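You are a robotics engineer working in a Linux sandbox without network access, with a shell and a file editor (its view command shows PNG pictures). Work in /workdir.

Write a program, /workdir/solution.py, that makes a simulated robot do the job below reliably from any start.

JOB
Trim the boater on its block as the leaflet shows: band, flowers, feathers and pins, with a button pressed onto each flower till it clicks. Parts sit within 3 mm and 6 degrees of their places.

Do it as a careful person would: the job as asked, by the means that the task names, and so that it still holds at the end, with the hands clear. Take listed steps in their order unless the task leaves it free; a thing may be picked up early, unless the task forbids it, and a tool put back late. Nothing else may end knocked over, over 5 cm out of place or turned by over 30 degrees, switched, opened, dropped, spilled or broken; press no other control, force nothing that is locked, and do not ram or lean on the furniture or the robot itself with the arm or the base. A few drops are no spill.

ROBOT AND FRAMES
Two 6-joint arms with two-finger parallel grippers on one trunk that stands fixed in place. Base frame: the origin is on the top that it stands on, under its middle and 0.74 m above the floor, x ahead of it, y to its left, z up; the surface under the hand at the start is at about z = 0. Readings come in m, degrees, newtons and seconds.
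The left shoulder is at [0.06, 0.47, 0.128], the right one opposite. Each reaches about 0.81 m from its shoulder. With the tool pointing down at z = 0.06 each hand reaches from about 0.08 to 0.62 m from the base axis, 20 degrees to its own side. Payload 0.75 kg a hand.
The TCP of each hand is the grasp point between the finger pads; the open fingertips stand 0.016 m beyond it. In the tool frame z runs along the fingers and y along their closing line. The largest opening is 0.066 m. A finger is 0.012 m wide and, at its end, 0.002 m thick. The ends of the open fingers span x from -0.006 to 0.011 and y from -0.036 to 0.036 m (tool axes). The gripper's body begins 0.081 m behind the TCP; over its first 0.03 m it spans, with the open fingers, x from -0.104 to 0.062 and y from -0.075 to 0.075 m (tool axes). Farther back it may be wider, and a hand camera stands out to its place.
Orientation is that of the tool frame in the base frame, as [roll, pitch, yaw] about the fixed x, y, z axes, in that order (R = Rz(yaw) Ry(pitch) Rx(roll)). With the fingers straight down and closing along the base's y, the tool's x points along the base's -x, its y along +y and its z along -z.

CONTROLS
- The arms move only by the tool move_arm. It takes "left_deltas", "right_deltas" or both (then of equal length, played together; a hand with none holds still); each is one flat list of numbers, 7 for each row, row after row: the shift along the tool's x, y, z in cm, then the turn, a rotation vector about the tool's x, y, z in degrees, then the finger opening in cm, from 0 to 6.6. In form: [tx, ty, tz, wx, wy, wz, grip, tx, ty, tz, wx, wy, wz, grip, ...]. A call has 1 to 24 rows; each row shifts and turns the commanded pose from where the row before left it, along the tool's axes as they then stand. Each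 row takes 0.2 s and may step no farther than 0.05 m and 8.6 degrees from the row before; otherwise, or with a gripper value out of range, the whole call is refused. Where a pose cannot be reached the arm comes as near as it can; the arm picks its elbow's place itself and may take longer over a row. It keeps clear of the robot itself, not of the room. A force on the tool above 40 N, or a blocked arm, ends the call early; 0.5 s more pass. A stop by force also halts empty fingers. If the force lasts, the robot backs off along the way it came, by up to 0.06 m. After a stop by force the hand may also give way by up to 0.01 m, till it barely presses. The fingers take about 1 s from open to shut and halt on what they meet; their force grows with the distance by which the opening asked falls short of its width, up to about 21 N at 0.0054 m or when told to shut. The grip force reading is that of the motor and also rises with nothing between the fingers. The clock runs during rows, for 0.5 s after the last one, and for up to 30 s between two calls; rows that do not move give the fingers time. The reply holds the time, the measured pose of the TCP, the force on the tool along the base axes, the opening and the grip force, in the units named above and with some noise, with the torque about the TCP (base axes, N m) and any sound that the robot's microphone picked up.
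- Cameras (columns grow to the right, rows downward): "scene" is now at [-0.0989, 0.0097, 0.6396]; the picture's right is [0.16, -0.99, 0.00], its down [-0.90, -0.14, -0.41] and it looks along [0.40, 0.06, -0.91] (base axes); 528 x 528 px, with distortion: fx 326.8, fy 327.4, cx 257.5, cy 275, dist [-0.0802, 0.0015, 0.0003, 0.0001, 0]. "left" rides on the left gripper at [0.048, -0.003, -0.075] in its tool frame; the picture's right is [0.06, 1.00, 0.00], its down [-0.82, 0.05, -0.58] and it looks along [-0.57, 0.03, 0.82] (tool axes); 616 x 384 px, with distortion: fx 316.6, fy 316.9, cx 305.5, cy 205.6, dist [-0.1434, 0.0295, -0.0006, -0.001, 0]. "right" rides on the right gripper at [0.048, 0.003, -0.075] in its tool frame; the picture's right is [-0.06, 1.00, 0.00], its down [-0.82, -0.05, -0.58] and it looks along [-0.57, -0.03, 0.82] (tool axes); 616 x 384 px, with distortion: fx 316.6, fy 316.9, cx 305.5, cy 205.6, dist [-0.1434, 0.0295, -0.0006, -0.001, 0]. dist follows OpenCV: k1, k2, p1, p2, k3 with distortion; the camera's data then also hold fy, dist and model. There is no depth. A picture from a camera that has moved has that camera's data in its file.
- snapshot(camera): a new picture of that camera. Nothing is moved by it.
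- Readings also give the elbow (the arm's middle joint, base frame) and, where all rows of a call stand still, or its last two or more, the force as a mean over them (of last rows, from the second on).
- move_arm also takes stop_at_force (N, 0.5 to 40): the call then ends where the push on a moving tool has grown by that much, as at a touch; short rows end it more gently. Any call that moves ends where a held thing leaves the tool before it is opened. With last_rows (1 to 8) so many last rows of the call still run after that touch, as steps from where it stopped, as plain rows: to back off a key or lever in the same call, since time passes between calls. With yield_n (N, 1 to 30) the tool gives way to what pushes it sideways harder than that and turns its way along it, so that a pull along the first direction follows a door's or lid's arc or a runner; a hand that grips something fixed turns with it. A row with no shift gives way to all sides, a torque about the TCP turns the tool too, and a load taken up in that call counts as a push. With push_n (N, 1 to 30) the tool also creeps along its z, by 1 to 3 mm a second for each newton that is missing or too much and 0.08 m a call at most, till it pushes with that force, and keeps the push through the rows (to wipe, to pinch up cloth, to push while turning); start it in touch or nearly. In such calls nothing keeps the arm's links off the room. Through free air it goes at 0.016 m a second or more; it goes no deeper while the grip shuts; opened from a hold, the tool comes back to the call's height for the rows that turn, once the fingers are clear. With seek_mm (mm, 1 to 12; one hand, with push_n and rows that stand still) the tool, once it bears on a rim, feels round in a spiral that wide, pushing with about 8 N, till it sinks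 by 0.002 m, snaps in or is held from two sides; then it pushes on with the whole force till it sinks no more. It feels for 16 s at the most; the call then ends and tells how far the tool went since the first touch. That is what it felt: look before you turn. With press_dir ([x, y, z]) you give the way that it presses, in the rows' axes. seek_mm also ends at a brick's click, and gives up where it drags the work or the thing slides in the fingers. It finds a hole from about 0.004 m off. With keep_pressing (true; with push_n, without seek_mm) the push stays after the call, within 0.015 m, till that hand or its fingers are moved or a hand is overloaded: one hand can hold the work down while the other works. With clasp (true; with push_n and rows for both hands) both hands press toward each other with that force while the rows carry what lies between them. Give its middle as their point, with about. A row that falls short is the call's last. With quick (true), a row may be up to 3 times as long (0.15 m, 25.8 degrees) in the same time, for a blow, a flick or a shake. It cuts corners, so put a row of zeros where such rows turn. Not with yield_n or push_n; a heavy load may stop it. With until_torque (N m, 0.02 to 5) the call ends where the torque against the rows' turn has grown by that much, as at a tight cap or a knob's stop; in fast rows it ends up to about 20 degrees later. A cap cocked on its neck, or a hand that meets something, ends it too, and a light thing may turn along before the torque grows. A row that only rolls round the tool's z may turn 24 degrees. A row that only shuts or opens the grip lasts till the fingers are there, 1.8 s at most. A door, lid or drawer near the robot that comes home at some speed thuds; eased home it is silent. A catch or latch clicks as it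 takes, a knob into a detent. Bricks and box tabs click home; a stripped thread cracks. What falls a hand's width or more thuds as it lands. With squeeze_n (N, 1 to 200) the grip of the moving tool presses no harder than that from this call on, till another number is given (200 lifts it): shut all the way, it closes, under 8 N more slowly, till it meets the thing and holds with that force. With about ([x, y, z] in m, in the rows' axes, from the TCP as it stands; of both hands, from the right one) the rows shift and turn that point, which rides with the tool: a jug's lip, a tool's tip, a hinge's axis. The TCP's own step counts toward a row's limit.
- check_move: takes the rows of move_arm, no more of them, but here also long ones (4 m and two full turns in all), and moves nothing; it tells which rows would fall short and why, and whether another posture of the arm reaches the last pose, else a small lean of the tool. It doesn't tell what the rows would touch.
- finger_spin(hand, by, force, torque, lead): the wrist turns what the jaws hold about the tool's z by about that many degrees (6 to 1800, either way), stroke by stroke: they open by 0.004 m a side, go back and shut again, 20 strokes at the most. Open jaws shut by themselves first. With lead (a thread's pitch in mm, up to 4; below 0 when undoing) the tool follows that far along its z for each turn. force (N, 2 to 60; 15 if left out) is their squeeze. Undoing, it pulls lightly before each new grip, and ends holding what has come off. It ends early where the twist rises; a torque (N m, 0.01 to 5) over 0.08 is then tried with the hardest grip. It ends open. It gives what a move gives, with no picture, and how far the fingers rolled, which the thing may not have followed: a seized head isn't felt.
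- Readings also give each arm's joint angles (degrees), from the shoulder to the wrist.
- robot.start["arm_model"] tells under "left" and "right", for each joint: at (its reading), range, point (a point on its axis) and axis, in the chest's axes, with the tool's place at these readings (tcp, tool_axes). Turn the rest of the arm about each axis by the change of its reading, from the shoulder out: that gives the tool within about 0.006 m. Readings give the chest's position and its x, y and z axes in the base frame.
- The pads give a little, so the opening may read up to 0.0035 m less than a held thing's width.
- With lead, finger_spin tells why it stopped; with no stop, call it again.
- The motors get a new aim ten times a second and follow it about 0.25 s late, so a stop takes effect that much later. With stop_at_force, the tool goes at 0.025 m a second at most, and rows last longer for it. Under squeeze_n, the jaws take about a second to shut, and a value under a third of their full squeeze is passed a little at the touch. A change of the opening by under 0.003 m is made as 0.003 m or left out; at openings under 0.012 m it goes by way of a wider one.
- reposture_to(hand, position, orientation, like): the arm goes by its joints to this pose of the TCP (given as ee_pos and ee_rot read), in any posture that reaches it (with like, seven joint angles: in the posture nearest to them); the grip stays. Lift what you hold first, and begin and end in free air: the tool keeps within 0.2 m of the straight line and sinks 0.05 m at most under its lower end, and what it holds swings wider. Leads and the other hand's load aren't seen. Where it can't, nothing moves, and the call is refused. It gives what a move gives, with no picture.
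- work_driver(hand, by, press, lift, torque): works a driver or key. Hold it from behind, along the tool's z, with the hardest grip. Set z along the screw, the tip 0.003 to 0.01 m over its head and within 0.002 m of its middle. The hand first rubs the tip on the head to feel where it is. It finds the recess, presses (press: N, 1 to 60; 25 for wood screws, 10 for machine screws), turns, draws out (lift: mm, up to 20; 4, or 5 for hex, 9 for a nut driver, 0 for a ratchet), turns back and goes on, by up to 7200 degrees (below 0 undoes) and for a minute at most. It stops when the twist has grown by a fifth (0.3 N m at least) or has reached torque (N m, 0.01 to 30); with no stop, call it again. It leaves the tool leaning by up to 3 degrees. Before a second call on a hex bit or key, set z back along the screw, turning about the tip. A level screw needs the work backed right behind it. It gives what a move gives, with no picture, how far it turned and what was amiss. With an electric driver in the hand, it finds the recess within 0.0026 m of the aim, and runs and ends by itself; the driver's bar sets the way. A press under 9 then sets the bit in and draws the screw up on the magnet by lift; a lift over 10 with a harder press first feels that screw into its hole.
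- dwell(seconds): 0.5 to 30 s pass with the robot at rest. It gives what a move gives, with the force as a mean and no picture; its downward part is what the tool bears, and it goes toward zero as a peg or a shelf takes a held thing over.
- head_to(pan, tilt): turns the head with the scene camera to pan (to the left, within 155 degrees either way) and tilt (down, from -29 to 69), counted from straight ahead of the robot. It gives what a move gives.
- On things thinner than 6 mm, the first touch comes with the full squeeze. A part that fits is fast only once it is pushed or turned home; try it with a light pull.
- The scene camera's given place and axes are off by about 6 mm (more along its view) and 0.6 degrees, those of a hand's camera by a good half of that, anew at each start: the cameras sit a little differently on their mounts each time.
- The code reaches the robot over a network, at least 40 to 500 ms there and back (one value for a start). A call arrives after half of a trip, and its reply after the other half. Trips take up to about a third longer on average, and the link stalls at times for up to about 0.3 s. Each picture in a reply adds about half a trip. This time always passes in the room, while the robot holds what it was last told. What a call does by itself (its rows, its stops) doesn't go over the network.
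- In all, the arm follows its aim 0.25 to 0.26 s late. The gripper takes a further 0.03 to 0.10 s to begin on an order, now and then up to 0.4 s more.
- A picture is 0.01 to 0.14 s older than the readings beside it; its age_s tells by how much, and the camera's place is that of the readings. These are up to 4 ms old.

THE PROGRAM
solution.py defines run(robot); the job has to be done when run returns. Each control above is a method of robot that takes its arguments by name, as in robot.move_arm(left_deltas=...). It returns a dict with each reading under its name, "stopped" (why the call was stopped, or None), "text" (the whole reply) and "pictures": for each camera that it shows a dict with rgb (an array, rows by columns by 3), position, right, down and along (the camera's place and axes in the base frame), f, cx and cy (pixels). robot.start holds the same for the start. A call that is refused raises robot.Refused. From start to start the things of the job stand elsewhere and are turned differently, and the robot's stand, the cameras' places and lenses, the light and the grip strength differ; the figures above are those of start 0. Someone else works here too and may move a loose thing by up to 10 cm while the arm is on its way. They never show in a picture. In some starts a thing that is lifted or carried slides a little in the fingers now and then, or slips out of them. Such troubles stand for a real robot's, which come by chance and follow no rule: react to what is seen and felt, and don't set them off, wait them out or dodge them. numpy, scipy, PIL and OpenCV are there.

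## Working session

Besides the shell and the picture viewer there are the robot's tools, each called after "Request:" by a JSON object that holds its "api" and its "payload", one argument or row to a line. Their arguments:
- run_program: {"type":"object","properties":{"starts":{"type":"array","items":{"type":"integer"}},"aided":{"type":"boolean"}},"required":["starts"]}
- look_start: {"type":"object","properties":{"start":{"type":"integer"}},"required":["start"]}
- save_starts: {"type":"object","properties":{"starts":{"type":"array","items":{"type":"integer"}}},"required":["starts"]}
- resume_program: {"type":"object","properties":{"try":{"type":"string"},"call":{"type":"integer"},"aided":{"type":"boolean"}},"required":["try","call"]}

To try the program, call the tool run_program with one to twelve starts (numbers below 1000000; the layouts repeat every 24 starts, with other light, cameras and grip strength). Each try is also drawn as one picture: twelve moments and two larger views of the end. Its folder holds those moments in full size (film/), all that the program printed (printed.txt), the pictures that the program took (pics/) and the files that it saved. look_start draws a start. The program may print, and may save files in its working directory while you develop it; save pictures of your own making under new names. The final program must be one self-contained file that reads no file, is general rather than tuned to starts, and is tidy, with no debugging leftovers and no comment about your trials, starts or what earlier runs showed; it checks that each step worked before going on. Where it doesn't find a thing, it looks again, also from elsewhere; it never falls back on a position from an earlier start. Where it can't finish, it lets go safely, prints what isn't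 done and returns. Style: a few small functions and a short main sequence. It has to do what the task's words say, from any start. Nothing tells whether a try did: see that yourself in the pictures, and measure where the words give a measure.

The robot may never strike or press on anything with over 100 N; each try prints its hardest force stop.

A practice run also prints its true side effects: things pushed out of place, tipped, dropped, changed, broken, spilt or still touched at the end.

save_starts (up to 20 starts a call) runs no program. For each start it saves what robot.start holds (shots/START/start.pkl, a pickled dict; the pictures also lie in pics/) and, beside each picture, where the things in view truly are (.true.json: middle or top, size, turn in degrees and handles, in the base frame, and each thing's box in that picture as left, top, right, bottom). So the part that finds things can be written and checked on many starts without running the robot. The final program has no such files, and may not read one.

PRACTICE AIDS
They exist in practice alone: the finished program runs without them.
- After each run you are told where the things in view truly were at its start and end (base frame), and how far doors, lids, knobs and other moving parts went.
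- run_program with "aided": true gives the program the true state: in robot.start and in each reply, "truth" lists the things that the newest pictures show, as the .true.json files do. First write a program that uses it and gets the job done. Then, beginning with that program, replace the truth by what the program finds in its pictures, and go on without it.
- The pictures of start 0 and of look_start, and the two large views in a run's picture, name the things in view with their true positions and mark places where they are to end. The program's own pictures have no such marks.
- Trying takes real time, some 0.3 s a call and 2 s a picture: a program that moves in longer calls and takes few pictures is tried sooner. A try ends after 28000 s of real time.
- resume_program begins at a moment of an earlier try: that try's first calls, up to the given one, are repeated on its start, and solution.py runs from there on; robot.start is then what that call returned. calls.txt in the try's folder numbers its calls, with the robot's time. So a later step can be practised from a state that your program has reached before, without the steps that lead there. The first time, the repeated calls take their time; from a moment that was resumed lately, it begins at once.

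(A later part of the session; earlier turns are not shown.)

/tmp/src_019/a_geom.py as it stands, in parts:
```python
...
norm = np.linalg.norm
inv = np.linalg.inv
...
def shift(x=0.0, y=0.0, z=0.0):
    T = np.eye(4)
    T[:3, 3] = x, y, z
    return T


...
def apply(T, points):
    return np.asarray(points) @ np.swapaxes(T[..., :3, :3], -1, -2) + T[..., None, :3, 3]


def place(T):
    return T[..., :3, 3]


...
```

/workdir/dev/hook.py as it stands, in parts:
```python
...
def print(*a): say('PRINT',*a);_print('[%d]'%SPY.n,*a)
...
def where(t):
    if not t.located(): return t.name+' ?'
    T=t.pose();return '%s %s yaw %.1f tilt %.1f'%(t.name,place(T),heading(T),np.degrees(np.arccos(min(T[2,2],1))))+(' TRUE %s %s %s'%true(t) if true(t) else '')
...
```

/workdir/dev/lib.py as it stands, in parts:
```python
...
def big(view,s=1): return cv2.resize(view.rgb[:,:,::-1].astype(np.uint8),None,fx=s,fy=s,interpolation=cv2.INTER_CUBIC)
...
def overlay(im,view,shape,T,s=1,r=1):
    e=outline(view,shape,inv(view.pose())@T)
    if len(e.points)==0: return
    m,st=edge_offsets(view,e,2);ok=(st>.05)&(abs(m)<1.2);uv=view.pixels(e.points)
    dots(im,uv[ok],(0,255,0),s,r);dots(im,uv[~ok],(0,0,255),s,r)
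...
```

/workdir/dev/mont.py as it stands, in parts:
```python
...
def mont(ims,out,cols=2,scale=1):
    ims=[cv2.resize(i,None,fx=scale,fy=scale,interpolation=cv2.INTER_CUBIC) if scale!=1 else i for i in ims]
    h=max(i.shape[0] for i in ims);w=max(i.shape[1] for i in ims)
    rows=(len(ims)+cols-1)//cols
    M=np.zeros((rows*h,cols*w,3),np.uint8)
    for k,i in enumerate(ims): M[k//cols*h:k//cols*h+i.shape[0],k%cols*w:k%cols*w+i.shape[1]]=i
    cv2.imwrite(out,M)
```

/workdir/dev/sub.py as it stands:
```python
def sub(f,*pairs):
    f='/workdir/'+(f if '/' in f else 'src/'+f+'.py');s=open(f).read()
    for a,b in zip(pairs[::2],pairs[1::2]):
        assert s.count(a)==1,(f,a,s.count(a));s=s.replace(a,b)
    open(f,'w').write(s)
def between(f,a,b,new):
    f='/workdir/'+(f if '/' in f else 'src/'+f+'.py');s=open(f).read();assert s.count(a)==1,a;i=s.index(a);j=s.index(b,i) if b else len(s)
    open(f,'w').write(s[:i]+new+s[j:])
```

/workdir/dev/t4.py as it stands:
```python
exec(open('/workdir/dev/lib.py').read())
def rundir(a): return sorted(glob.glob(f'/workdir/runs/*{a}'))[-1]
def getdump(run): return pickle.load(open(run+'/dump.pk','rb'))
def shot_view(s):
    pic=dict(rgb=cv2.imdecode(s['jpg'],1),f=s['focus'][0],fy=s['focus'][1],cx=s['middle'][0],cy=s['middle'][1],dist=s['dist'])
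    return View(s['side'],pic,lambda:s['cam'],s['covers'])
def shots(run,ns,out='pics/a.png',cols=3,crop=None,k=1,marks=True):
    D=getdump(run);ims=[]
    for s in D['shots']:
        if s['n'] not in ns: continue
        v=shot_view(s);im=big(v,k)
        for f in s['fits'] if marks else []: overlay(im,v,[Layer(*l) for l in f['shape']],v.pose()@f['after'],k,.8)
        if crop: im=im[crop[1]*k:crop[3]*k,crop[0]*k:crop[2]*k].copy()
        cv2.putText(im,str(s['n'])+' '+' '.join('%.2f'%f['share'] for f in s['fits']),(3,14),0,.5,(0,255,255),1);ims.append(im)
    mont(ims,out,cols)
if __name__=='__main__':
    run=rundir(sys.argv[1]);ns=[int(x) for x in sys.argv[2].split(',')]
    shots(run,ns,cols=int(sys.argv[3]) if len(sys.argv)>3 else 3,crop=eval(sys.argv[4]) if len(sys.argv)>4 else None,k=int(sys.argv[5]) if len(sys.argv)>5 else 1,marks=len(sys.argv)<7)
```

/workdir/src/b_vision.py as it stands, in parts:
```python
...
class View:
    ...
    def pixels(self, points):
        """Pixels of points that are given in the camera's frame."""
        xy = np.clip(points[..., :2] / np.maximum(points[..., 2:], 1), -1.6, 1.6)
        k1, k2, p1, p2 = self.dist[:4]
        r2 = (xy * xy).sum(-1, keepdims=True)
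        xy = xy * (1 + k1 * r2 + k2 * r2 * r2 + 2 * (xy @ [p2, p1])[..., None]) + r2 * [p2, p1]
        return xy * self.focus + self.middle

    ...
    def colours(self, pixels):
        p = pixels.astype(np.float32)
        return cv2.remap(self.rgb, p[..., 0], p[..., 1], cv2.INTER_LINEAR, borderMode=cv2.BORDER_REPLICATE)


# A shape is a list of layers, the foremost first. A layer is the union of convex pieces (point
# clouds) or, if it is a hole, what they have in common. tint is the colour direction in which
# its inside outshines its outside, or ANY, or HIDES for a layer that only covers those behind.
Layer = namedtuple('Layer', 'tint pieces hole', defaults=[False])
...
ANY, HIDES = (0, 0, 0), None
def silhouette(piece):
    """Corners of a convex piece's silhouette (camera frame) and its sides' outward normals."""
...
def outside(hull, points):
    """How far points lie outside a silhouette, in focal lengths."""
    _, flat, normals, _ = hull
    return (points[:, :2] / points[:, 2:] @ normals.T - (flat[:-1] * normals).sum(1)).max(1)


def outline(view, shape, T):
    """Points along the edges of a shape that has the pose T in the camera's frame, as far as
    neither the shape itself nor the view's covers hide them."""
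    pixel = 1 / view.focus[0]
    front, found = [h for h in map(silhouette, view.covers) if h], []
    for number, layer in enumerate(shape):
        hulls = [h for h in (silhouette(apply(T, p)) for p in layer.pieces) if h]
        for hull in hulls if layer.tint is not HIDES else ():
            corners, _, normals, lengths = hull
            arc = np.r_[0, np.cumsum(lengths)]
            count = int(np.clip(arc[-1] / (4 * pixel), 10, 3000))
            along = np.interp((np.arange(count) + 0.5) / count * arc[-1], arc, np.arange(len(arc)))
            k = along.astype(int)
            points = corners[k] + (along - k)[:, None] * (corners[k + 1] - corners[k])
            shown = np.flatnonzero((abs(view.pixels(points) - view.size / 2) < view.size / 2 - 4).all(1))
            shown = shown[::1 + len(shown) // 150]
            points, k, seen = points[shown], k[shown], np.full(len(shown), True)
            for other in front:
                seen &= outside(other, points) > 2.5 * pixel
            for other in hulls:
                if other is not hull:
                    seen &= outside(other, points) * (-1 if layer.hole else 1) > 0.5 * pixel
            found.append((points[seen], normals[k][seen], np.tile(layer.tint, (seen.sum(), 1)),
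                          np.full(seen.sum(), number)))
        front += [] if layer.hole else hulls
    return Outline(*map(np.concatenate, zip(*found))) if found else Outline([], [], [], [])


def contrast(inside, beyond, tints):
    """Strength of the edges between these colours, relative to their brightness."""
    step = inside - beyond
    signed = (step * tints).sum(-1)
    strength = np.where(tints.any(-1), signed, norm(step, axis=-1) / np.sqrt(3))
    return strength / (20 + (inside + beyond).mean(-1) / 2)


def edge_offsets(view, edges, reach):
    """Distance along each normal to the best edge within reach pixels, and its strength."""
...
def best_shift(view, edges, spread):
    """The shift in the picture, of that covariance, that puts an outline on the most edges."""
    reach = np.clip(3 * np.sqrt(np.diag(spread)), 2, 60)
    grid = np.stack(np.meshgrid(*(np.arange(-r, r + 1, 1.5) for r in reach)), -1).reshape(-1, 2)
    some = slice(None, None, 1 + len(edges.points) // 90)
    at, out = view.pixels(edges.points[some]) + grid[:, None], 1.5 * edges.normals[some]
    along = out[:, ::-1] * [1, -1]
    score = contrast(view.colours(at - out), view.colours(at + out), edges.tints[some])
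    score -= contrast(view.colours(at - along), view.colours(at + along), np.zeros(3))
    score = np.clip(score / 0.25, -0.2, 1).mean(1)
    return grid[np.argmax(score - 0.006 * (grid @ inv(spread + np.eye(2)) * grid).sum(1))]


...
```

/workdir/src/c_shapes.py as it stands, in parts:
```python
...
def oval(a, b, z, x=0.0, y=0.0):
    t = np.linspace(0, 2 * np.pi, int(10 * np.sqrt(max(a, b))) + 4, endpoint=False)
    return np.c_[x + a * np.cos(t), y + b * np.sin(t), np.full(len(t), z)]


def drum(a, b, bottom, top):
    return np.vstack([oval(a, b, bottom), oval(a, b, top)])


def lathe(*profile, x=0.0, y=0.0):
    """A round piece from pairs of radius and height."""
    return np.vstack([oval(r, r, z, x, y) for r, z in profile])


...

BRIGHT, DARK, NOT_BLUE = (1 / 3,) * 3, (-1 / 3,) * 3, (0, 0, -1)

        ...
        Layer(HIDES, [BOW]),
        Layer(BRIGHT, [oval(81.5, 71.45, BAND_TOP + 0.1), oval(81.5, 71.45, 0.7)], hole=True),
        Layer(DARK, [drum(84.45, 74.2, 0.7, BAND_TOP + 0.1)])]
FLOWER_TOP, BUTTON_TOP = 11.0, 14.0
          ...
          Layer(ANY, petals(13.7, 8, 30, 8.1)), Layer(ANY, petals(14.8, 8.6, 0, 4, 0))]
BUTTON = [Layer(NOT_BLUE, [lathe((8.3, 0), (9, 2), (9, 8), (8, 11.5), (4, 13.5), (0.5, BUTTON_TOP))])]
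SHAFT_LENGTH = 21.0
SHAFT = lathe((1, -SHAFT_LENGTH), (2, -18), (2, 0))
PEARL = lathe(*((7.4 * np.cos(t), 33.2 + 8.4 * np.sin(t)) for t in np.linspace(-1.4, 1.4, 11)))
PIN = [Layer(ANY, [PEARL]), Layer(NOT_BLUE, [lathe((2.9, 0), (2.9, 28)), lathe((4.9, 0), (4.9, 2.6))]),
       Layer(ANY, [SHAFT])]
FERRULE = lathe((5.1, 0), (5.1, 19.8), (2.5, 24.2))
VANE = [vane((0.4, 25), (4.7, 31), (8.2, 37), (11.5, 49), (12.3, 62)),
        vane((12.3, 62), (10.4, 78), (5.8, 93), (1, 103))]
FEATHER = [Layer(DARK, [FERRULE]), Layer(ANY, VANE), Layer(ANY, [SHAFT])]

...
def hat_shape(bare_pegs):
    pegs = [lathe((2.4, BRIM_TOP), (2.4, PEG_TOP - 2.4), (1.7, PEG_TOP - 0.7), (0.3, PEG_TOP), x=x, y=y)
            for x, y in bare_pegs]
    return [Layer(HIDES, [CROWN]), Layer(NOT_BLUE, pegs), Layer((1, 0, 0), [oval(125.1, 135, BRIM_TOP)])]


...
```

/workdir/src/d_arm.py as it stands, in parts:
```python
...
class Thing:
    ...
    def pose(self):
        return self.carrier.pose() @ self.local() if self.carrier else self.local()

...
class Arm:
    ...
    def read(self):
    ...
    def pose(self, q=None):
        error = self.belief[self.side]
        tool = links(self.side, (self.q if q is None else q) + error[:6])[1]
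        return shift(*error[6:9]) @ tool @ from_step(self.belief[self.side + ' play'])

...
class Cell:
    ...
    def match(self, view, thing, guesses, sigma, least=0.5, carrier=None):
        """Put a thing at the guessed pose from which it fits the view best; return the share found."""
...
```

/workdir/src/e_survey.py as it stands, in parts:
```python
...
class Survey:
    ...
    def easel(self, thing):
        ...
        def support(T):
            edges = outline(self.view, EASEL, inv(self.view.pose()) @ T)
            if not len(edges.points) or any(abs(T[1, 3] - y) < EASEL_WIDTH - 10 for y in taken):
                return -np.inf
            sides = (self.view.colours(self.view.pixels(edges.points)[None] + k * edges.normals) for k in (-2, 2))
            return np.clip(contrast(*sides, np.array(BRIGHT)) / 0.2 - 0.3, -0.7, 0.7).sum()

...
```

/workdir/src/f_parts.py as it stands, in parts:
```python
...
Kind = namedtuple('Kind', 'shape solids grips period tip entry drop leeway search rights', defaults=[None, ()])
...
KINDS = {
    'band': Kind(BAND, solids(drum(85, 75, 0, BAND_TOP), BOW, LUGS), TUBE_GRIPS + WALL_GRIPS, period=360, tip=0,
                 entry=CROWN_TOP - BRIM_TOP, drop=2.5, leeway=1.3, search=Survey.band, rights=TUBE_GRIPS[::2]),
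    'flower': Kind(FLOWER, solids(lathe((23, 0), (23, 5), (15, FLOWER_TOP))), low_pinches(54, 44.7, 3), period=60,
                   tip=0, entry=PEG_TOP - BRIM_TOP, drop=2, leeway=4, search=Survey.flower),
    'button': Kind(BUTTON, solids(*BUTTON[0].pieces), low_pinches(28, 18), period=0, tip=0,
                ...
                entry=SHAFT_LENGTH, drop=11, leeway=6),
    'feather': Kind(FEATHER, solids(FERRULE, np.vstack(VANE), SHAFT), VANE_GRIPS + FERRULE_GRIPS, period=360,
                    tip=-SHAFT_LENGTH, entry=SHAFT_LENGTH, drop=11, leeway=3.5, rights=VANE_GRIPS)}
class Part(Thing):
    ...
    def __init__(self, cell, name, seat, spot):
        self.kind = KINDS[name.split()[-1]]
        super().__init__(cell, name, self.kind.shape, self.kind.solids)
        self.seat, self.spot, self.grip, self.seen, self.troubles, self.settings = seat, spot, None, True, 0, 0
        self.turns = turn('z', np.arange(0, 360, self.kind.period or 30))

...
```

View /workdir/pics/b.png

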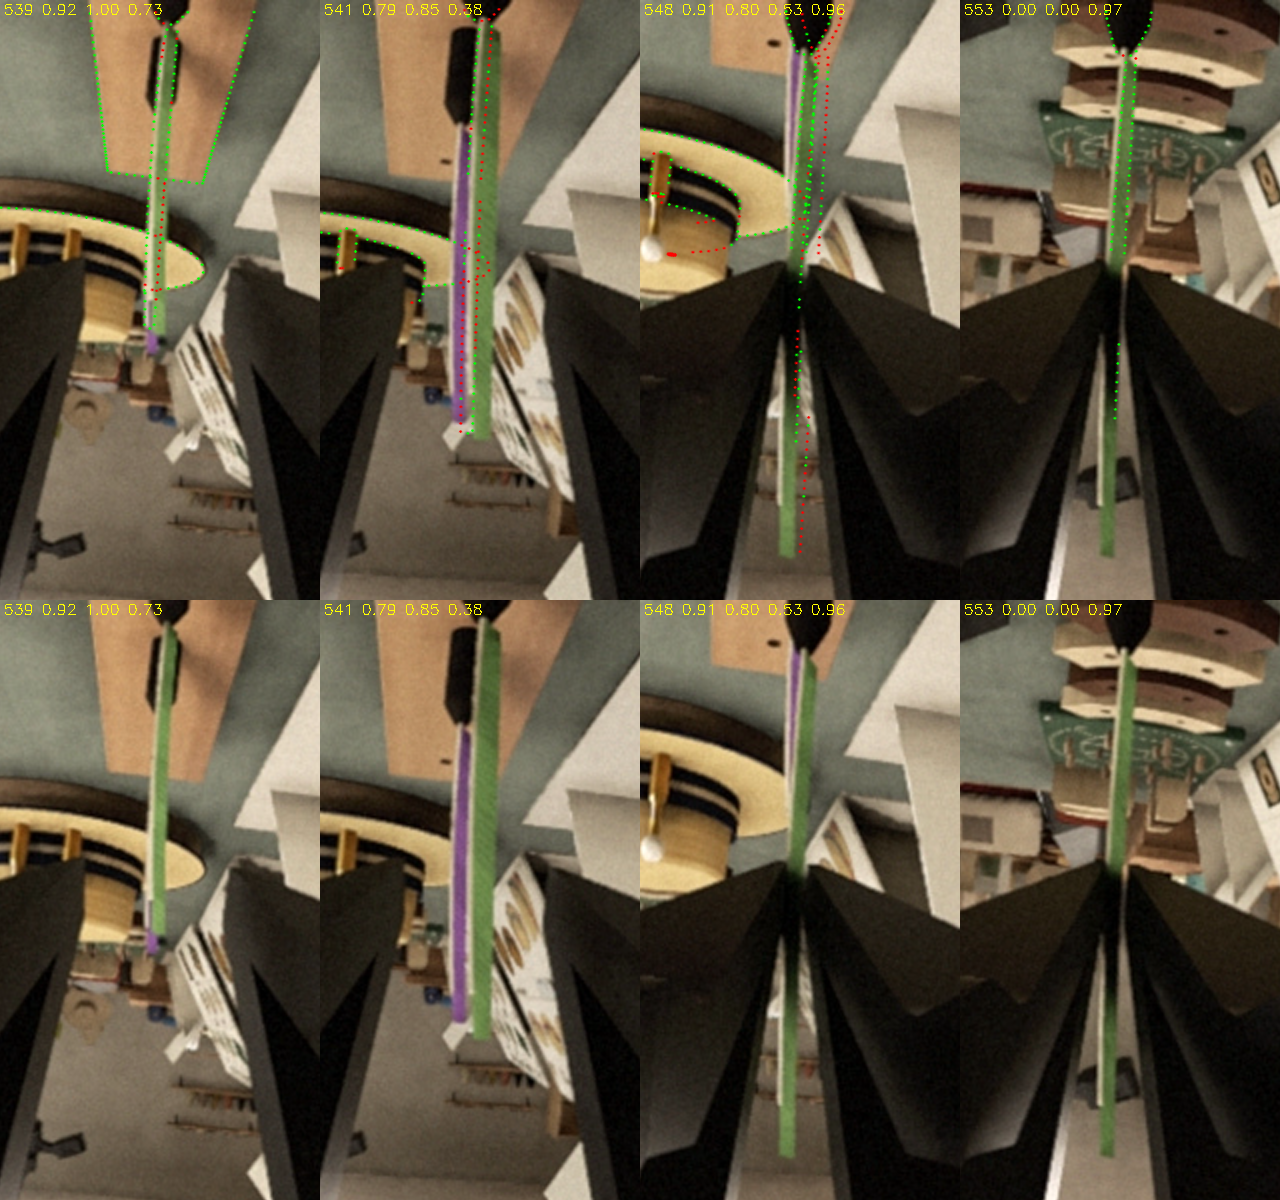

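View /workdir/pics/a.png

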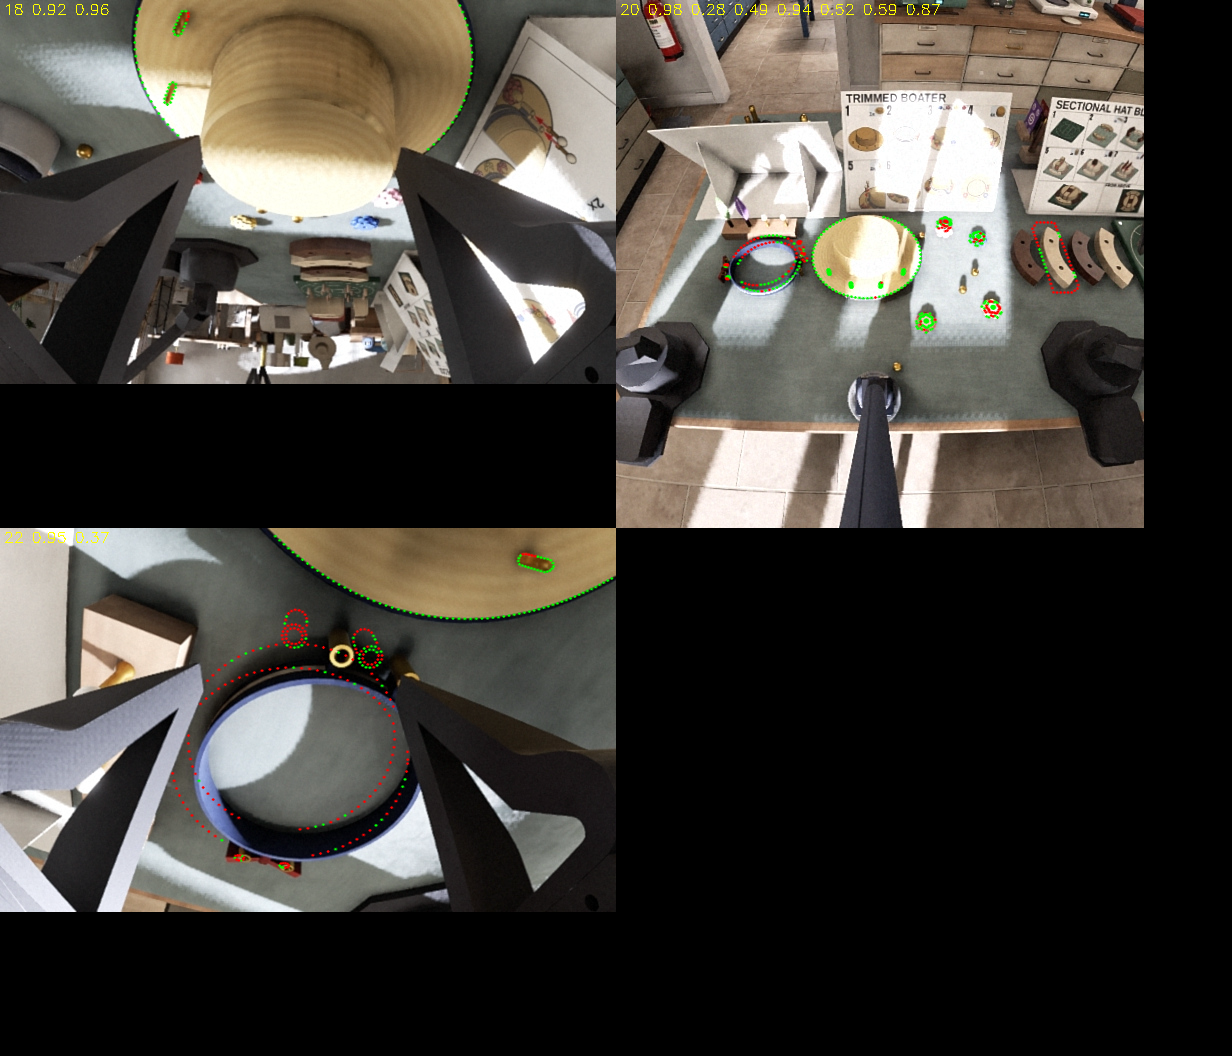

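```bash
cd /workdir && python3 - <<'P'
import cv2,glob,numpy as np
ims=[]
for s in sorted(int(d.split('/')[-1]) for d in glob.glob('shots/*')):
    f=glob.glob(f'shots/{s}/pics/*scene.png')[0];im=cv2.resize(cv2.imread(f)[60:400],(170,110),interpolation=cv2.INTER_AREA)
    cv2.putText(im,str(s),(2,12),0,.45,(0,255,255),1);ims.append(im)
while len(ims)%8: ims.append(ims[0]*0)
cv2.imwrite('pics/b.png',np.vstack([np.hstack(ims[i:i+8]) for i in range(0,len(ims),8)]))
P
python3 dev/t4.py 022_start61 184,186,188,189,190,191,192,193,194,195,196,197,198,199,200,201,202,203,204,205,206,207,208 6 "(228,0,388,384)" 2 no; cat dev/f1.py | head -40
```

```text
exec(open('/workdir/dev/t4.py').read().split("if __name__")[0])
from scipy.optimize import least_squares
run=rundir('019_start0');D=getdump(run);log={n:r for n,_,_,r in D['log']}
ZS=np.array([25,31,37,49,62,78,93,99,103.5])
def model(p,tint,sq=1):
    u=(ZS-25)/80;y=p[0]+p[1]*u+p[2]*u*u;t=p[3];w=p[4:13];z=ZS.copy();z[-1]=p[13]
    P=np.array([[(sx*w[k],y[k]+sy*t,z[k]) for sx in(1,-1) for sy in(1,-1)] for k in range(len(z))])
    return squashed([Layer(DARK,[FERRULE]),Layer(tint,[P[:5].reshape(-1,3),P[4:].reshape(-1,3)])],np.array([0,1,0]),sq)
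p=np.array([0,4,2.5,1.1,1,5.5,9,12.3,13.1,11.1,6.7,4,1.4,103.5])
V=[]
for s in D['shots']:
    if s['n'] in (581,583,630,634,636,654,656,690):
        v=shot_view(s);g=s['n']<=630;tr=[t for t in log[s['n']]['truth'] if ('green f' if g else 'purple f') in t['name']][0]
        W=s['cam']@s['fits'][-1]['after'];yaw=tr['yaw']-.6
        W=W@turn('z',wrap(yaw-heading(W)))
        if s['n']==630: W=W@turn('x',-2.5)
        V.append(dict(n=s['n'],v=v,T=inv(s['cam'])@W,cam=s['cam'],yaw=yaw,tint=np.array([-.5,1,-.5])*(1 if g else -1),tr=tr))
for it,reach in enumerate((6,4,3,2,2,2)):
    for d in V:
        e=outline(d['v'],model(p,d['tint'],.65 if d['n'] in (581,583,654,656) else 1),d['T']);m,st=edge_offsets(d['v'],e,reach);ok=st>.07
        uv=(d['v'].pixels(e.points)+m[:,None]*e.normals)[ok]
        xy=cv2.undistortPoints(((uv-d['v'].middle)/d['v'].focus)[:,None],np.eye(3),d['v'].dist)[:,0]
        d['P'],d['L'],d['ok']=np.c_[xy,np.ones(len(xy))],e.layers[ok],ok.mean()
    def res(x):
        out=[(x[:14]-p0)/np.r_[3,5,5,1,[2]*9,2]]
        for k,d in enumerate(V):
            T=d['T']@from_step(x[14+6*k:20+6*k])
            for l,layer in enumerate(model(x[:14],d['tint'],.65 if d['n'] in (581,583,654,656) else 1)):
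                P=d['P'][d['L']==l]
                if len(P): out.append(np.min([outside(silhouette(apply(T,q)),P) for q in layer.pieces],0)*317/.5)
            out.append([wrap(heading(d['cam']@T)-d['yaw'])/.7]);out.append(x[14+6*k:20+6*k]/np.array([2,2,2,.5,.5,2]))
        return np.concatenate(out)
    if it==0: p0=p.copy()
    r=least_squares(res,np.r_[p,np.zeros(6*len(V))],loss='soft_l1',max_nfev=8,diff_step=None)
    p=r.x[:14]
    for k,d in enumerate(V): d['T']=d['T']@from_step(r.x[14+6*k:20+6*k])
    print(np.round(p,2).tolist(),r.cost,len(r.fun))
ims=[]
for d in V:
    W=d['cam']@d['T'];print(d['n'],'%.2f'%d['ok'],'yaw %.1f'%heading(W),d['yaw'],'tilt %.1f'%np.degrees(np.arccos(W[2,2])),d['tr']['tilt'],np.array(d['tr']['centre'])*1e3-apply(W,[(0,0,41.5)])[0])
```

View /workdir/pics/b.png

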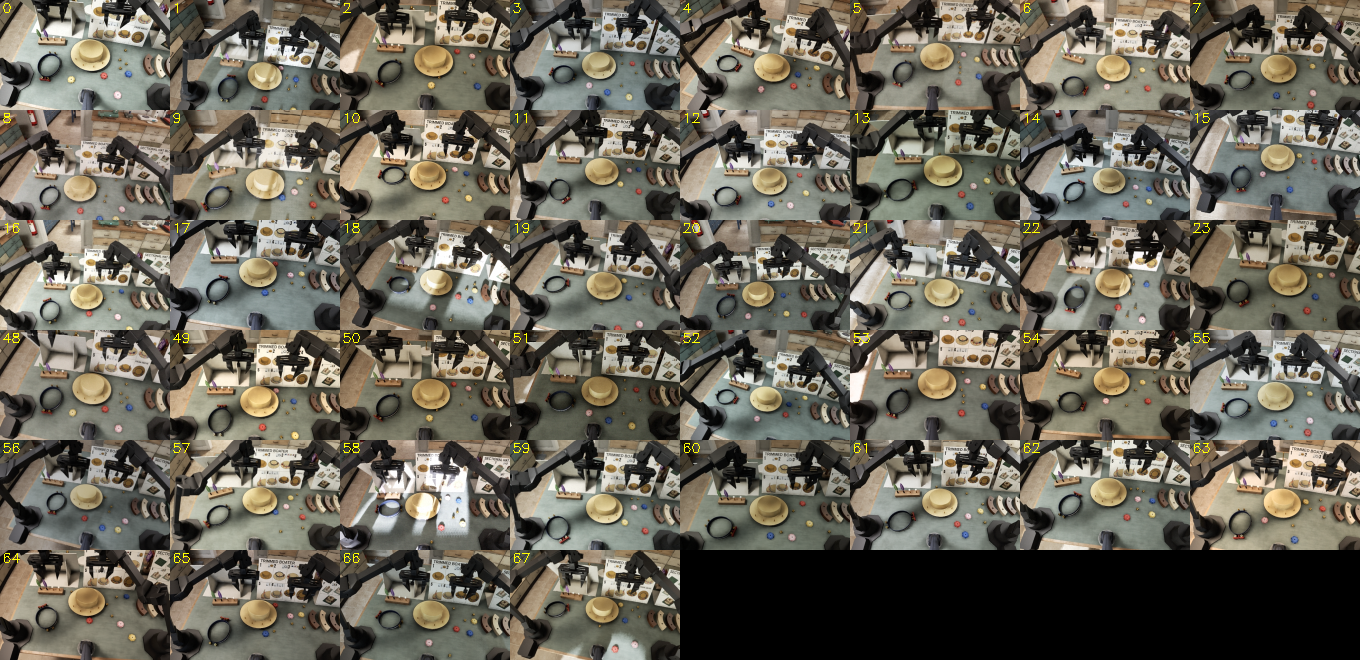

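View /workdir/pics/a.png

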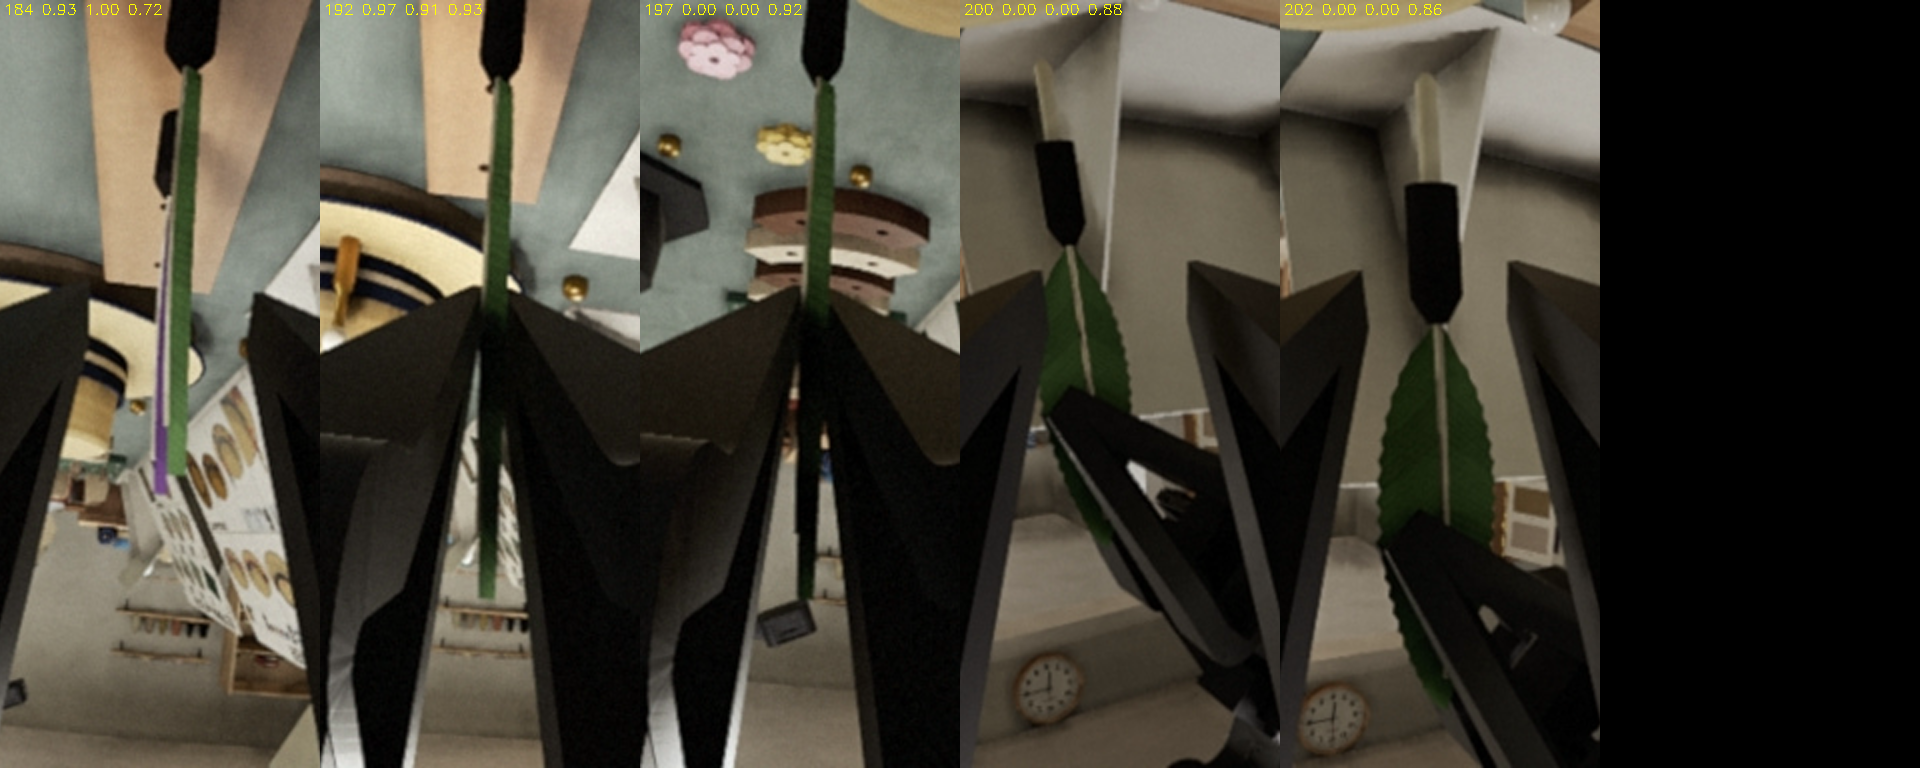

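```bash
cd /workdir && cat > dev/t8.py <<'P'
# error of held parts relative to the hat, close to their seats (from log + dump)
exec(open('/workdir/dev/t4.py').read().split("if __name__")[0])
import re
MID={'band':(3.5,0,13),'flower':(0,0,5.5),'button':(0,0,7),'pin':(0,0,10.3),'feather':(0,1,41.5)}
SEAT={'band':25,'flower':25,'button':37,'pin':51,'feather':51}
kinds=sys.argv[1].split(',')
for run in sys.argv[2:]:
  for R in sorted(glob.glob(f'/workdir/runs/{run}*')):
    D=getdump(R);S={s['n']:s for s in D['shots']};hats={};h=None
    for n,_,_,r in D['log']:
        h=([t for t in r.get('truth') or [] if 'boater' in t['name']] or [h])[0];hats[n]=h
    row=''
    for l in open(R+'/log.txt'):
        m=re.match(r'\[(\d+)\] GRIP (.*) (left|right) (\d+)',l)
        if m: g=m[3][0]+m[4]
        if 'let go' in l and row: print(R[-10:],name[:3],name.split()[-1][:4],g,row);row=''
        m=re.match(r'\[(\d+)\]\s+hold (.) ((?:[\d.]+\([\d.]+\) )+)(.*?) \[.*TRUE \[(.*?)\] (\S+) (\d+)',l)
        if not m: continue
        n=int(m[1]);name=m[4];k=name.split()[-1];f=S[n]['fits']
        if k not in kinds: continue
        P=f[-1]['world'];H=f[0]['world'];d=apply(P,[MID[k]])[0]-place(H)
        if norm(d[:2])>130 or P[2,3]>SEAT[k]+KINDS[k].entry+16: continue
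        e=d-(np.array(m[5].split(),float)-np.array(hats[n]['centre'])*[1e3,1e3,0])
        row+=' | h%2.0f %4.1f %4.1f %4.1f %.2f t%s'%(P[2,3]-SEAT[k],*e,f[-1]['share'],m[7])
P
python3 dev/t8.py button 026; python3 dev/t8.py flower,pin 026 | cut -c1-150
```

```text
26_start50 red butt r0  | h17  0.2 -0.4 -0.1 0.87 t0 | h 9 -0.4 -0.1 -1.2 0.87 t0 | h-2  0.6  1.8 -2.4 0.77 t0
26_start50 yel butt r0  | h21  1.0 -1.4  0.7 0.76 t0 | h11  0.4 -0.7 -0.5 0.90 t1 | h-1  0.1 -0.1 -1.7 0.87 t1
26_start50 pin butt r4  | h21  1.5  0.5  0.2 0.88 t0 | h12  0.1  0.6  0.3 0.62 t1 | h 0 -0.2  0.5  0.1 0.85 t0
26_start50 blu butt r0  | h19  1.6  1.2 -3.2 0.90 t0 | h10  2.1  1.1 -3.9 0.90 t0 | h-1  2.2  0.7 -4.3 0.81 t0
26_start59 red butt r0  | h18 -0.9  0.1 -0.7 0.87 t1 | h11 -1.0  0.2 -1.9 0.87 t1 | h-1 -1.7  0.3 -3.1 0.70 t1
26_start59 yel butt r0  | h18 -0.5 -0.6 -2.0 0.86 t0 | h12 -0.5  0.2 -1.0 0.83 t1 | h-2 -0.5  0.9 -2.8 1.00 t0
26_start59 pin butt r0  | h18 -1.0  0.2 -2.6 0.87 t0 | h10 -0.1 -0.5 -1.9 0.87 t1 | h-1 -1.0 -0.5 -3.1 0.97 t1
26_start59 blu butt r3  | h21  2.9 -3.0  1.3 0.70 t1 | h13  2.9 -5.4  3.0 0.59 t1 | h-5  6.4 -9.4 -5.4 0.67 t53
26_start61 red butt r0  | h17  0.1 -1.1 -0.4 0.68 t1 | h10 -0.0 -0.5 -1.8 0.87 t1 | h 1  1.0 -0.5 -1.3 0.87 t2
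26_start61 yel butt r0  | h21  1.2  0.1 -2.3 0.80 t0 | h11  1.3  0.1 -3.6 0.77 t1 | h-0  1.7 -0.0 -3.8 0.43 t0
26_start61 pin butt r6  | h19  0.3  0.4 -0.5 1.00 t0 | h13  0.3  0.5 -1.1 1.00 t0 | h 2  0.2  0.1 -1.5 1.00 t0
26_start50 red flow r0  | h28  1.4 -0.7  1.1 0.92 t0 | h23  1.1  0.1  1.0 0.93 t1 | h 8  1.2  0.1  1.0 0.92 t1 | h 1  1.2  0.5  1.3 0.89 t0
26_start50 yel flow r0  | h30 -0.0  0.6  0.5 0.87 t1 | h23  0.2  0.3  0.7 0.86 t1 | h 6 -0.3 -0.3  1.0 0.92 t1 | h 1  0.1 -1.1  0.5 0.94 t1
26_start50 pin flow r0  | h30  0.1 -0.8  0.7 0.76 t0 | h23 -0.8 -0.2  0.8 0.76 t0 | h 9 -0.3 -0.3  1.0 0.78 t0 | h 2 -0.9 -0.1  1.0 0.82 t0
26_start50 blu flow r5  | h30  0.7 -0.5  0.7 0.93 t0 | h22  1.2 -0.6  0.6 0.96 t0 | h 8  1.1  0.1  1.1 0.97 t0 | h 0  1.1 -0.7  0.7 0.95 t0
26_start50 fir pin l0  | h30  1.3 -0.2 -0.7 0.95 t0 | h24  1.1  0.0 -0.4 0.93 t0 | h 7  1.4 -0.6 -1.0 0.74 t0 | h 7  0.9 -1.3 -1.5 0.83 t0
26_start50 sec pin l0  | h31  1.3 -1.0 -0.0 0.98 t0 | h24  1.7 -1.0 -0.0 0.93 t1 | h 8  1.6 -2.8  0.7 0.78 t0 | h 8  1.6 -2.5  0.6 0.71 t0
26_start59 red flow r0  | h31 -0.9 -1.2 -0.1 0.89 t1 | h21  0.1 -0.6 -0.3 0.84 t1 | h 8 -0.2 -0.8  0.2 0.89 t1 | h 1 -0.2 -0.4 -0.4 0.87 t1
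26_start59 yel flow r0  | h29  0.6 -1.5  0.3 0.89 t1 | h21 -0.2 -1.0 -0.1 0.85 t1 | h 5  0.5 -1.5 -0.4 0.85 t1 | h 0  0.5 -0.0 -0.6 0.87 t1
26_start59 pin flow r0  | h28  2.1  0.8  1.8 0.93 t2 | h22  1.5  0.2  1.0 0.93 t2 | h 9  2.2 -0.2  1.8 0.94 t2 | h 1  2.5 -0.4  1.6 0.72 t1
26_start59 blu flow r0  | h28  0.8 -0.1  0.0 0.93 t1 | h21  1.3 -0.7 -0.2 0.92 t0 | h 8  0.6 -0.3 -0.4 0.91 t1 | h 0  1.1  0.5 -0.1 0.86 t1
26_start61 red flow r0  | h32 -0.7 -0.3  1.7 0.96 t3 | h22 -1.0 -0.2  1.4 0.95 t3 | h 8  0.2 -0.3  1.6 0.94 t1 | h 3 -0.4  0.4  2.1 0.82 t0
26_start61 yel flow r0  | h31  0.5 -0.7 -0.5 0.93 t1 | h23  0.1 -0.5 -0.1 0.93 t1 | h 8  0.8 -0.4 -0.3 0.95 t1 | h 2  0.6  0.0 -0.8 0.95 t1
26_start61 pin flow r0  | h30  0.0  0.0 -0.0 0.93 t0 | h24 -0.3  0.5 -0.1 0.91 t0 | h 6  0.0  0.3  0.2 0.88 t0 | h 1 -0.2  0.0 -0.0 0.86 t0
26_start61 blu flow r1  | h29  0.2  0.5 -1.2 0.90 t1 | h23  0.1  0.6 -0.6 0.90 t1 | h 7 -1.1  0.0 -0.2 0.89 t7 | h 1 -0.4 -0.1 -0.8 0.90 t4
```

```bash
cd /workdir && python3 - <<'P'
exec(open('dev/sub.py').read())
sub('b_vision','''# clouds) or, if it is a hole, what they have in common. tint is the colour direction in which
# its inside outshines its outside, or ANY, or HIDES for a layer that only covers those behind.''',
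'''# clouds) or, if it is a hole, what they have in common. tint is a colour direction, or either of
# two, in which its inside outshines its outside; or ANY; or HIDES, if it only covers those behind.''',
"np.tile(layer.tint, (seen.sum(), 1)),","np.broadcast_to(layer.tint, (seen.sum(), 2, 3)),",
'''    signed = (step * tints).sum(-1)
    strength = np.where(tints.any(-1), signed, norm(step, axis=-1) / np.sqrt(3))''',
'''    signed = (step[..., None, :] * tints).sum(-1).max(-1)
    strength = np.where(tints.any((-2, -1)), signed, norm(step, axis=-1) / np.sqrt(3))''',
"view.colours(at + along), np.zeros(3))","view.colours(at + along), np.array([ANY]))")
sub('e_survey',"np.array(BRIGHT))","np.array([BRIGHT]))")
sub('c_shapes',"BRIGHT, DARK, NOT_BLUE = (1 / 3,) * 3, (-1 / 3,) * 3, (0, 0, -1)",
'''BRIGHT, DARK = (1 / 3,) * 3, (-1 / 3,) * 3
GILT, NAVY = ((0, 0, -1), (0.7, 0, -0.7)), np.array([DARK, (-0.3, -0.5, 0.8)])''',
"BUTTON = [Layer(NOT_BLUE,","BUTTON = [Layer(GILT,","Layer(NOT_BLUE, [lathe((2.9","Layer(GILT, [lathe((2.9","Layer(NOT_BLUE, pegs)","Layer(GILT, pegs)",
"Layer(BRIGHT, [oval(81.5","Layer(-NAVY, [oval(81.5","Layer(DARK, [drum(84.45","Layer(NAVY, [drum(84.45",
"FEATHER = [Layer(DARK, [FERRULE]), Layer(ANY, VANE), Layer(ANY, [SHAFT])]",
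'''PLUMES = {colour: [Layer(DARK, [FERRULE]), Layer((tint, DARK), VANE), Layer(ANY, [SHAFT])]
          for colour, tint in (('green', (-0.5, 1, -0.5)), ('purple', (0.5, -1, 0.5)))}''')
sub('f_parts',"Kind(FEATHER,","Kind(None,","self.kind.shape,","self.kind.shape or PLUMES[name.split()[0]],")
P
cat > dev/f5.py <<'P'
# button profile
exec(open('/workdir/dev/t4.py').read().split("if __name__")[0])
from scipy.optimize import least_squares
ZS=np.array([0,1,3,5,7,9,11,12.5,13.5,14.])
def model(p): return [Layer(GILT,[np.vstack([np.c_[r*np.cos(A),r*np.sin(A),np.full(len(A),z)] for r,z in zip(p,ZS)])])]
A=np.linspace(0,2*np.pi,48,endpoint=False)
p=np.interp(ZS,(0,2,8,11.5,13.5,14),(8.3,9,9,8,4,.5));p0=p.copy();V=[]
for R in glob.glob('/workdir/runs/026*')+[rundir('019_start0')]:
    D=getdump(R);log={n:r for n,_,_,r in D['log']}
    for s in D['shots']:
        if not s['fits'] or s['side']=='scene': continue
        f=s['fits'][-1]
        if len(f['shape'])!=1 or len(f['shape'][0][1])!=1 or len(f['shape'][0][1][0])<100 or f['share']<.6 or norm(place(f['after']))>135: continue
        W=f['world'];c=[t for t in log[s['n']].get('truth',[]) if 'button' in t['name'] and norm(np.array(t['centre'])*1e3-place(W))<14 and t['tilt']<3]
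        if not c: continue
        z=c[0]['centre'][2]*1e3-7;eye=place(s['cam']);ray=place(W)+(0,0,7)-eye
        if abs(ray[2])/norm(ray)<.6: continue
        W=shift(*place(W)+ray*(z-W[2,3])/ray[2])
        V.append(dict(n=(R[-2:],s['n']),v=shot_view(s),T=inv(s['cam'])@W,T0=inv(s['cam'])@W,z=z,el=np.degrees(np.arccos(-ray[2]/norm(ray)))))
print(len(V))
for it,reach in enumerate((4,3,2.5,2,2)):
    for d in V:
        e=outline(d['v'],model(p),d['T']);m,st=edge_offsets(d['v'],e,reach);ok=st>.1
        uv=(d['v'].pixels(e.points)+m[:,None]*e.normals)[ok]
        xy=cv2.undistortPoints(((uv-d['v'].middle)/d['v'].focus)[:,None],np.eye(3),d['v'].dist)[:,0]
        d['P'],d['ok']=np.c_[xy,np.ones(len(xy))],ok.mean()
    def one(d,p,x):
        T=d['T0']@shift(*x);return np.r_[outside(silhouette(apply(T,model(p)[0].pieces[0])),d['P'])*317/.5/np.sqrt(len(d['P'])/15),x/np.array([3,3,.6])]
    for inner in range(2):
        for d in V: d['x']=least_squares(lambda x:one(d,p,x),d.get('x',np.zeros(3)),loss='soft_l1',max_nfev=6).x;d['T']=d['T0']@shift(*d['x'])
        r=least_squares(lambda p:np.concatenate([(p-p0)/1.5,np.diff(p[:7],2)/.5]+[one(d,p,d['x']) for d in V]),p,loss='soft_l1',max_nfev=5);p=r.x
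    print(np.round(p,2).tolist(),r.cost,np.mean([d['x'][2] for d in V]),np.mean([d['ok'] for d in V]))
for k in (0,1): print([('%d'%d['el'],'%.1f'%d['x'][2]) for d in V if (d['z']<1)==k][:40])
ims=[]
for d in V[::len(V)//18][:18]:
    im=big(d['v'],4);overlay(im,d['v'],model(p),d['v'].pose()@d['T'],4,1);u,v=(d['v'].pixels(apply(d['T'],[(0,0,7)]))[0]*4).astype(int);ims.append(cv2.resize(np.pad(im,((200,200),(200,200),(0,0)))[v+40:v+360,u+40:u+360],(240,240)))
mont(ims,'pics/a.png',6)
P
python3 dev/f5.py
```

```text
68
[8.35, 8.54, 8.71, 8.81, 8.94, 8.78, 8.11, 6.0, 4.0, 0.5] 434.91471548851985 -0.40590279513384714 0.9865730830708257
[8.34, 8.52, 8.65, 8.78, 8.86, 8.81, 8.08, 6.0, 4.0, 0.5] 334.1801388411337 -0.28787956090468486 0.9853946417276589
[8.34, 8.49, 8.61, 8.74, 8.83, 8.8, 8.06, 6.0, 4.0, 0.5] 315.2421359828902 -0.18531475822826834 0.9852820049042977
[8.34, 8.48, 8.63, 8.73, 8.83, 8.8, 8.04, 6.0, 4.0, 0.5] 293.9633070204749 -0.11748183342818795 0.9821110833249899
[8.34, 8.49, 8.62, 8.73, 8.82, 8.79, 8.03, 6.0, 4.0, 0.5] 293.0448907504215 -0.07902511594177397 0.9822039833882411
[('25', '0.1'), ('26', '-0.7'), ('24', '-0.0'), ('24', '0.3'), ('23', '-0.0'), ('25', '-1.9'), ('25', '-0.1'), ('25', '-0.1'), ('25', '-0.3'), ('2', '-0.7'), ('4', '-0.4'), ('4', '0.1'), ('4', '-0.2'), ('4', '-0.6'), ('26', '0.1'), ('27', '0.1'), ('27', '0.3'), ('27', '0.4'), ('27', '0.4'), ('28', '0.0'), ('27', '0.8'), ('27', '0.6'), ('28', '-0.2'), ('28', '0.3'), ('28', '-0.9'), ('27', '0.3'), ('27', '0.0'), ('27', '-0.1'), ('27', '-0.8'), ('28', '1.8'), ('28', '-1.3'), ('27', '-0.2'), ('27', '-0.3'), ('27', '-0.0'), ('28', '0.9'), ('28', '-1.0'), ('28', '-1.0'), ('28', '-0.3'), ('28', '0.3'), ('28', '1.8')]
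[('19', '-0.0'), ('20', '-0.3'), ('9', '-1.4'), ('22', '-0.6'), ('22', '-1.4'), ('22', '-0.6'), ('22', '0.8'), ('22', '0.2'), ('23', '0.2'), ('35', '-0.1'), ('19', '-0.0'), ('19', '-0.1'), ('20', '-0.0')]
```

View /workdir/pics/a.png

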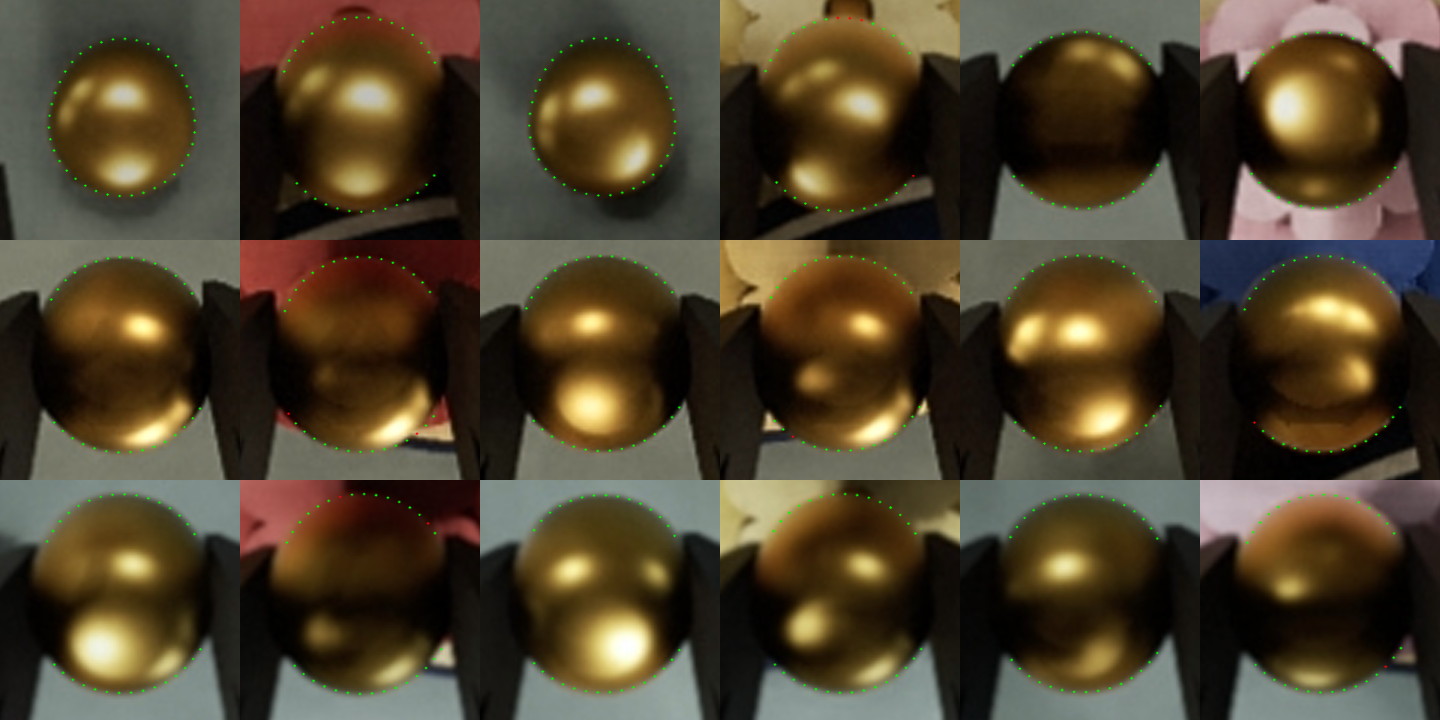

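```bash
cd /workdir && sed -e 's/if abs(ray\[2\])\/norm(ray)<.6: continue/low=abs(ray[2])\/norm(ray)<.75/' -e 's/W=shift(\*place(W)+ray\*(z-W\[2,3\])\/ray\[2\])/W=shift(*place(W)+(0 if low else ray*(z-W[2,3])\/ray[2]))\n        if low and z>1: continue/' -e 's/>135: continue/>175: continue/' -e 's/^p=np.interp(ZS.*;p0/p=np.array([8.34,8.49,8.62,8.73,8.82,8.79,8.03,6.3,4,1]);p0/' -e 's/for d in V\[::len(V)\/\/18\]\[:18\]:/for d in sorted(V,key=lambda d:-d["el"])[:12]:/' dev/f5.py > dev/f6.py && python3 dev/f6.py | cut -c1-150
```

```text
110
[8.32, 8.42, 8.62, 8.75, 8.8, 8.73, 8.02, 6.13, 4.64, 1.0] 667.5139949943691 -0.2460402252873206 0.9883536432795079
[8.3, 8.44, 8.62, 8.73, 8.79, 8.71, 8.0, 6.19, 4.75, 1.0] 556.6566692380976 -0.11587517729241183 0.9856215813122478
[8.3, 8.43, 8.61, 8.72, 8.79, 8.71, 7.99, 6.13, 4.8, 1.0] 541.0901850958603 -0.048241418286870646 0.9857162782819447
[8.29, 8.44, 8.61, 8.72, 8.78, 8.7, 7.99, 6.13, 4.8, 1.0] 514.0883454716068 -0.015376720595365746 0.9843003388179847
[8.29, 8.43, 8.6, 8.72, 8.8, 8.7, 7.99, 6.14, 4.79, 1.0] 515.5473502681791 0.003370471507377657 0.9846386612970697
[('25', '0.5'), ('26', '-0.4'), ('24', '0.3'), ('24', '0.6'), ('23', '0.3'), ('14', '-1.2'), ('16', '-0.7'), ('25', '-1.5'), ('25', '0.1'), ('25', '0.
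[('14', '-0.0'), ('19', '0.3'), ('15', '-0.0'), ('20', '0.0'), ('14', '-0.5'), ('9', '-0.7'), ('0', '0.3'), ('16', '-0.1'), ('22', '-0.2'), ('16', '-0
```

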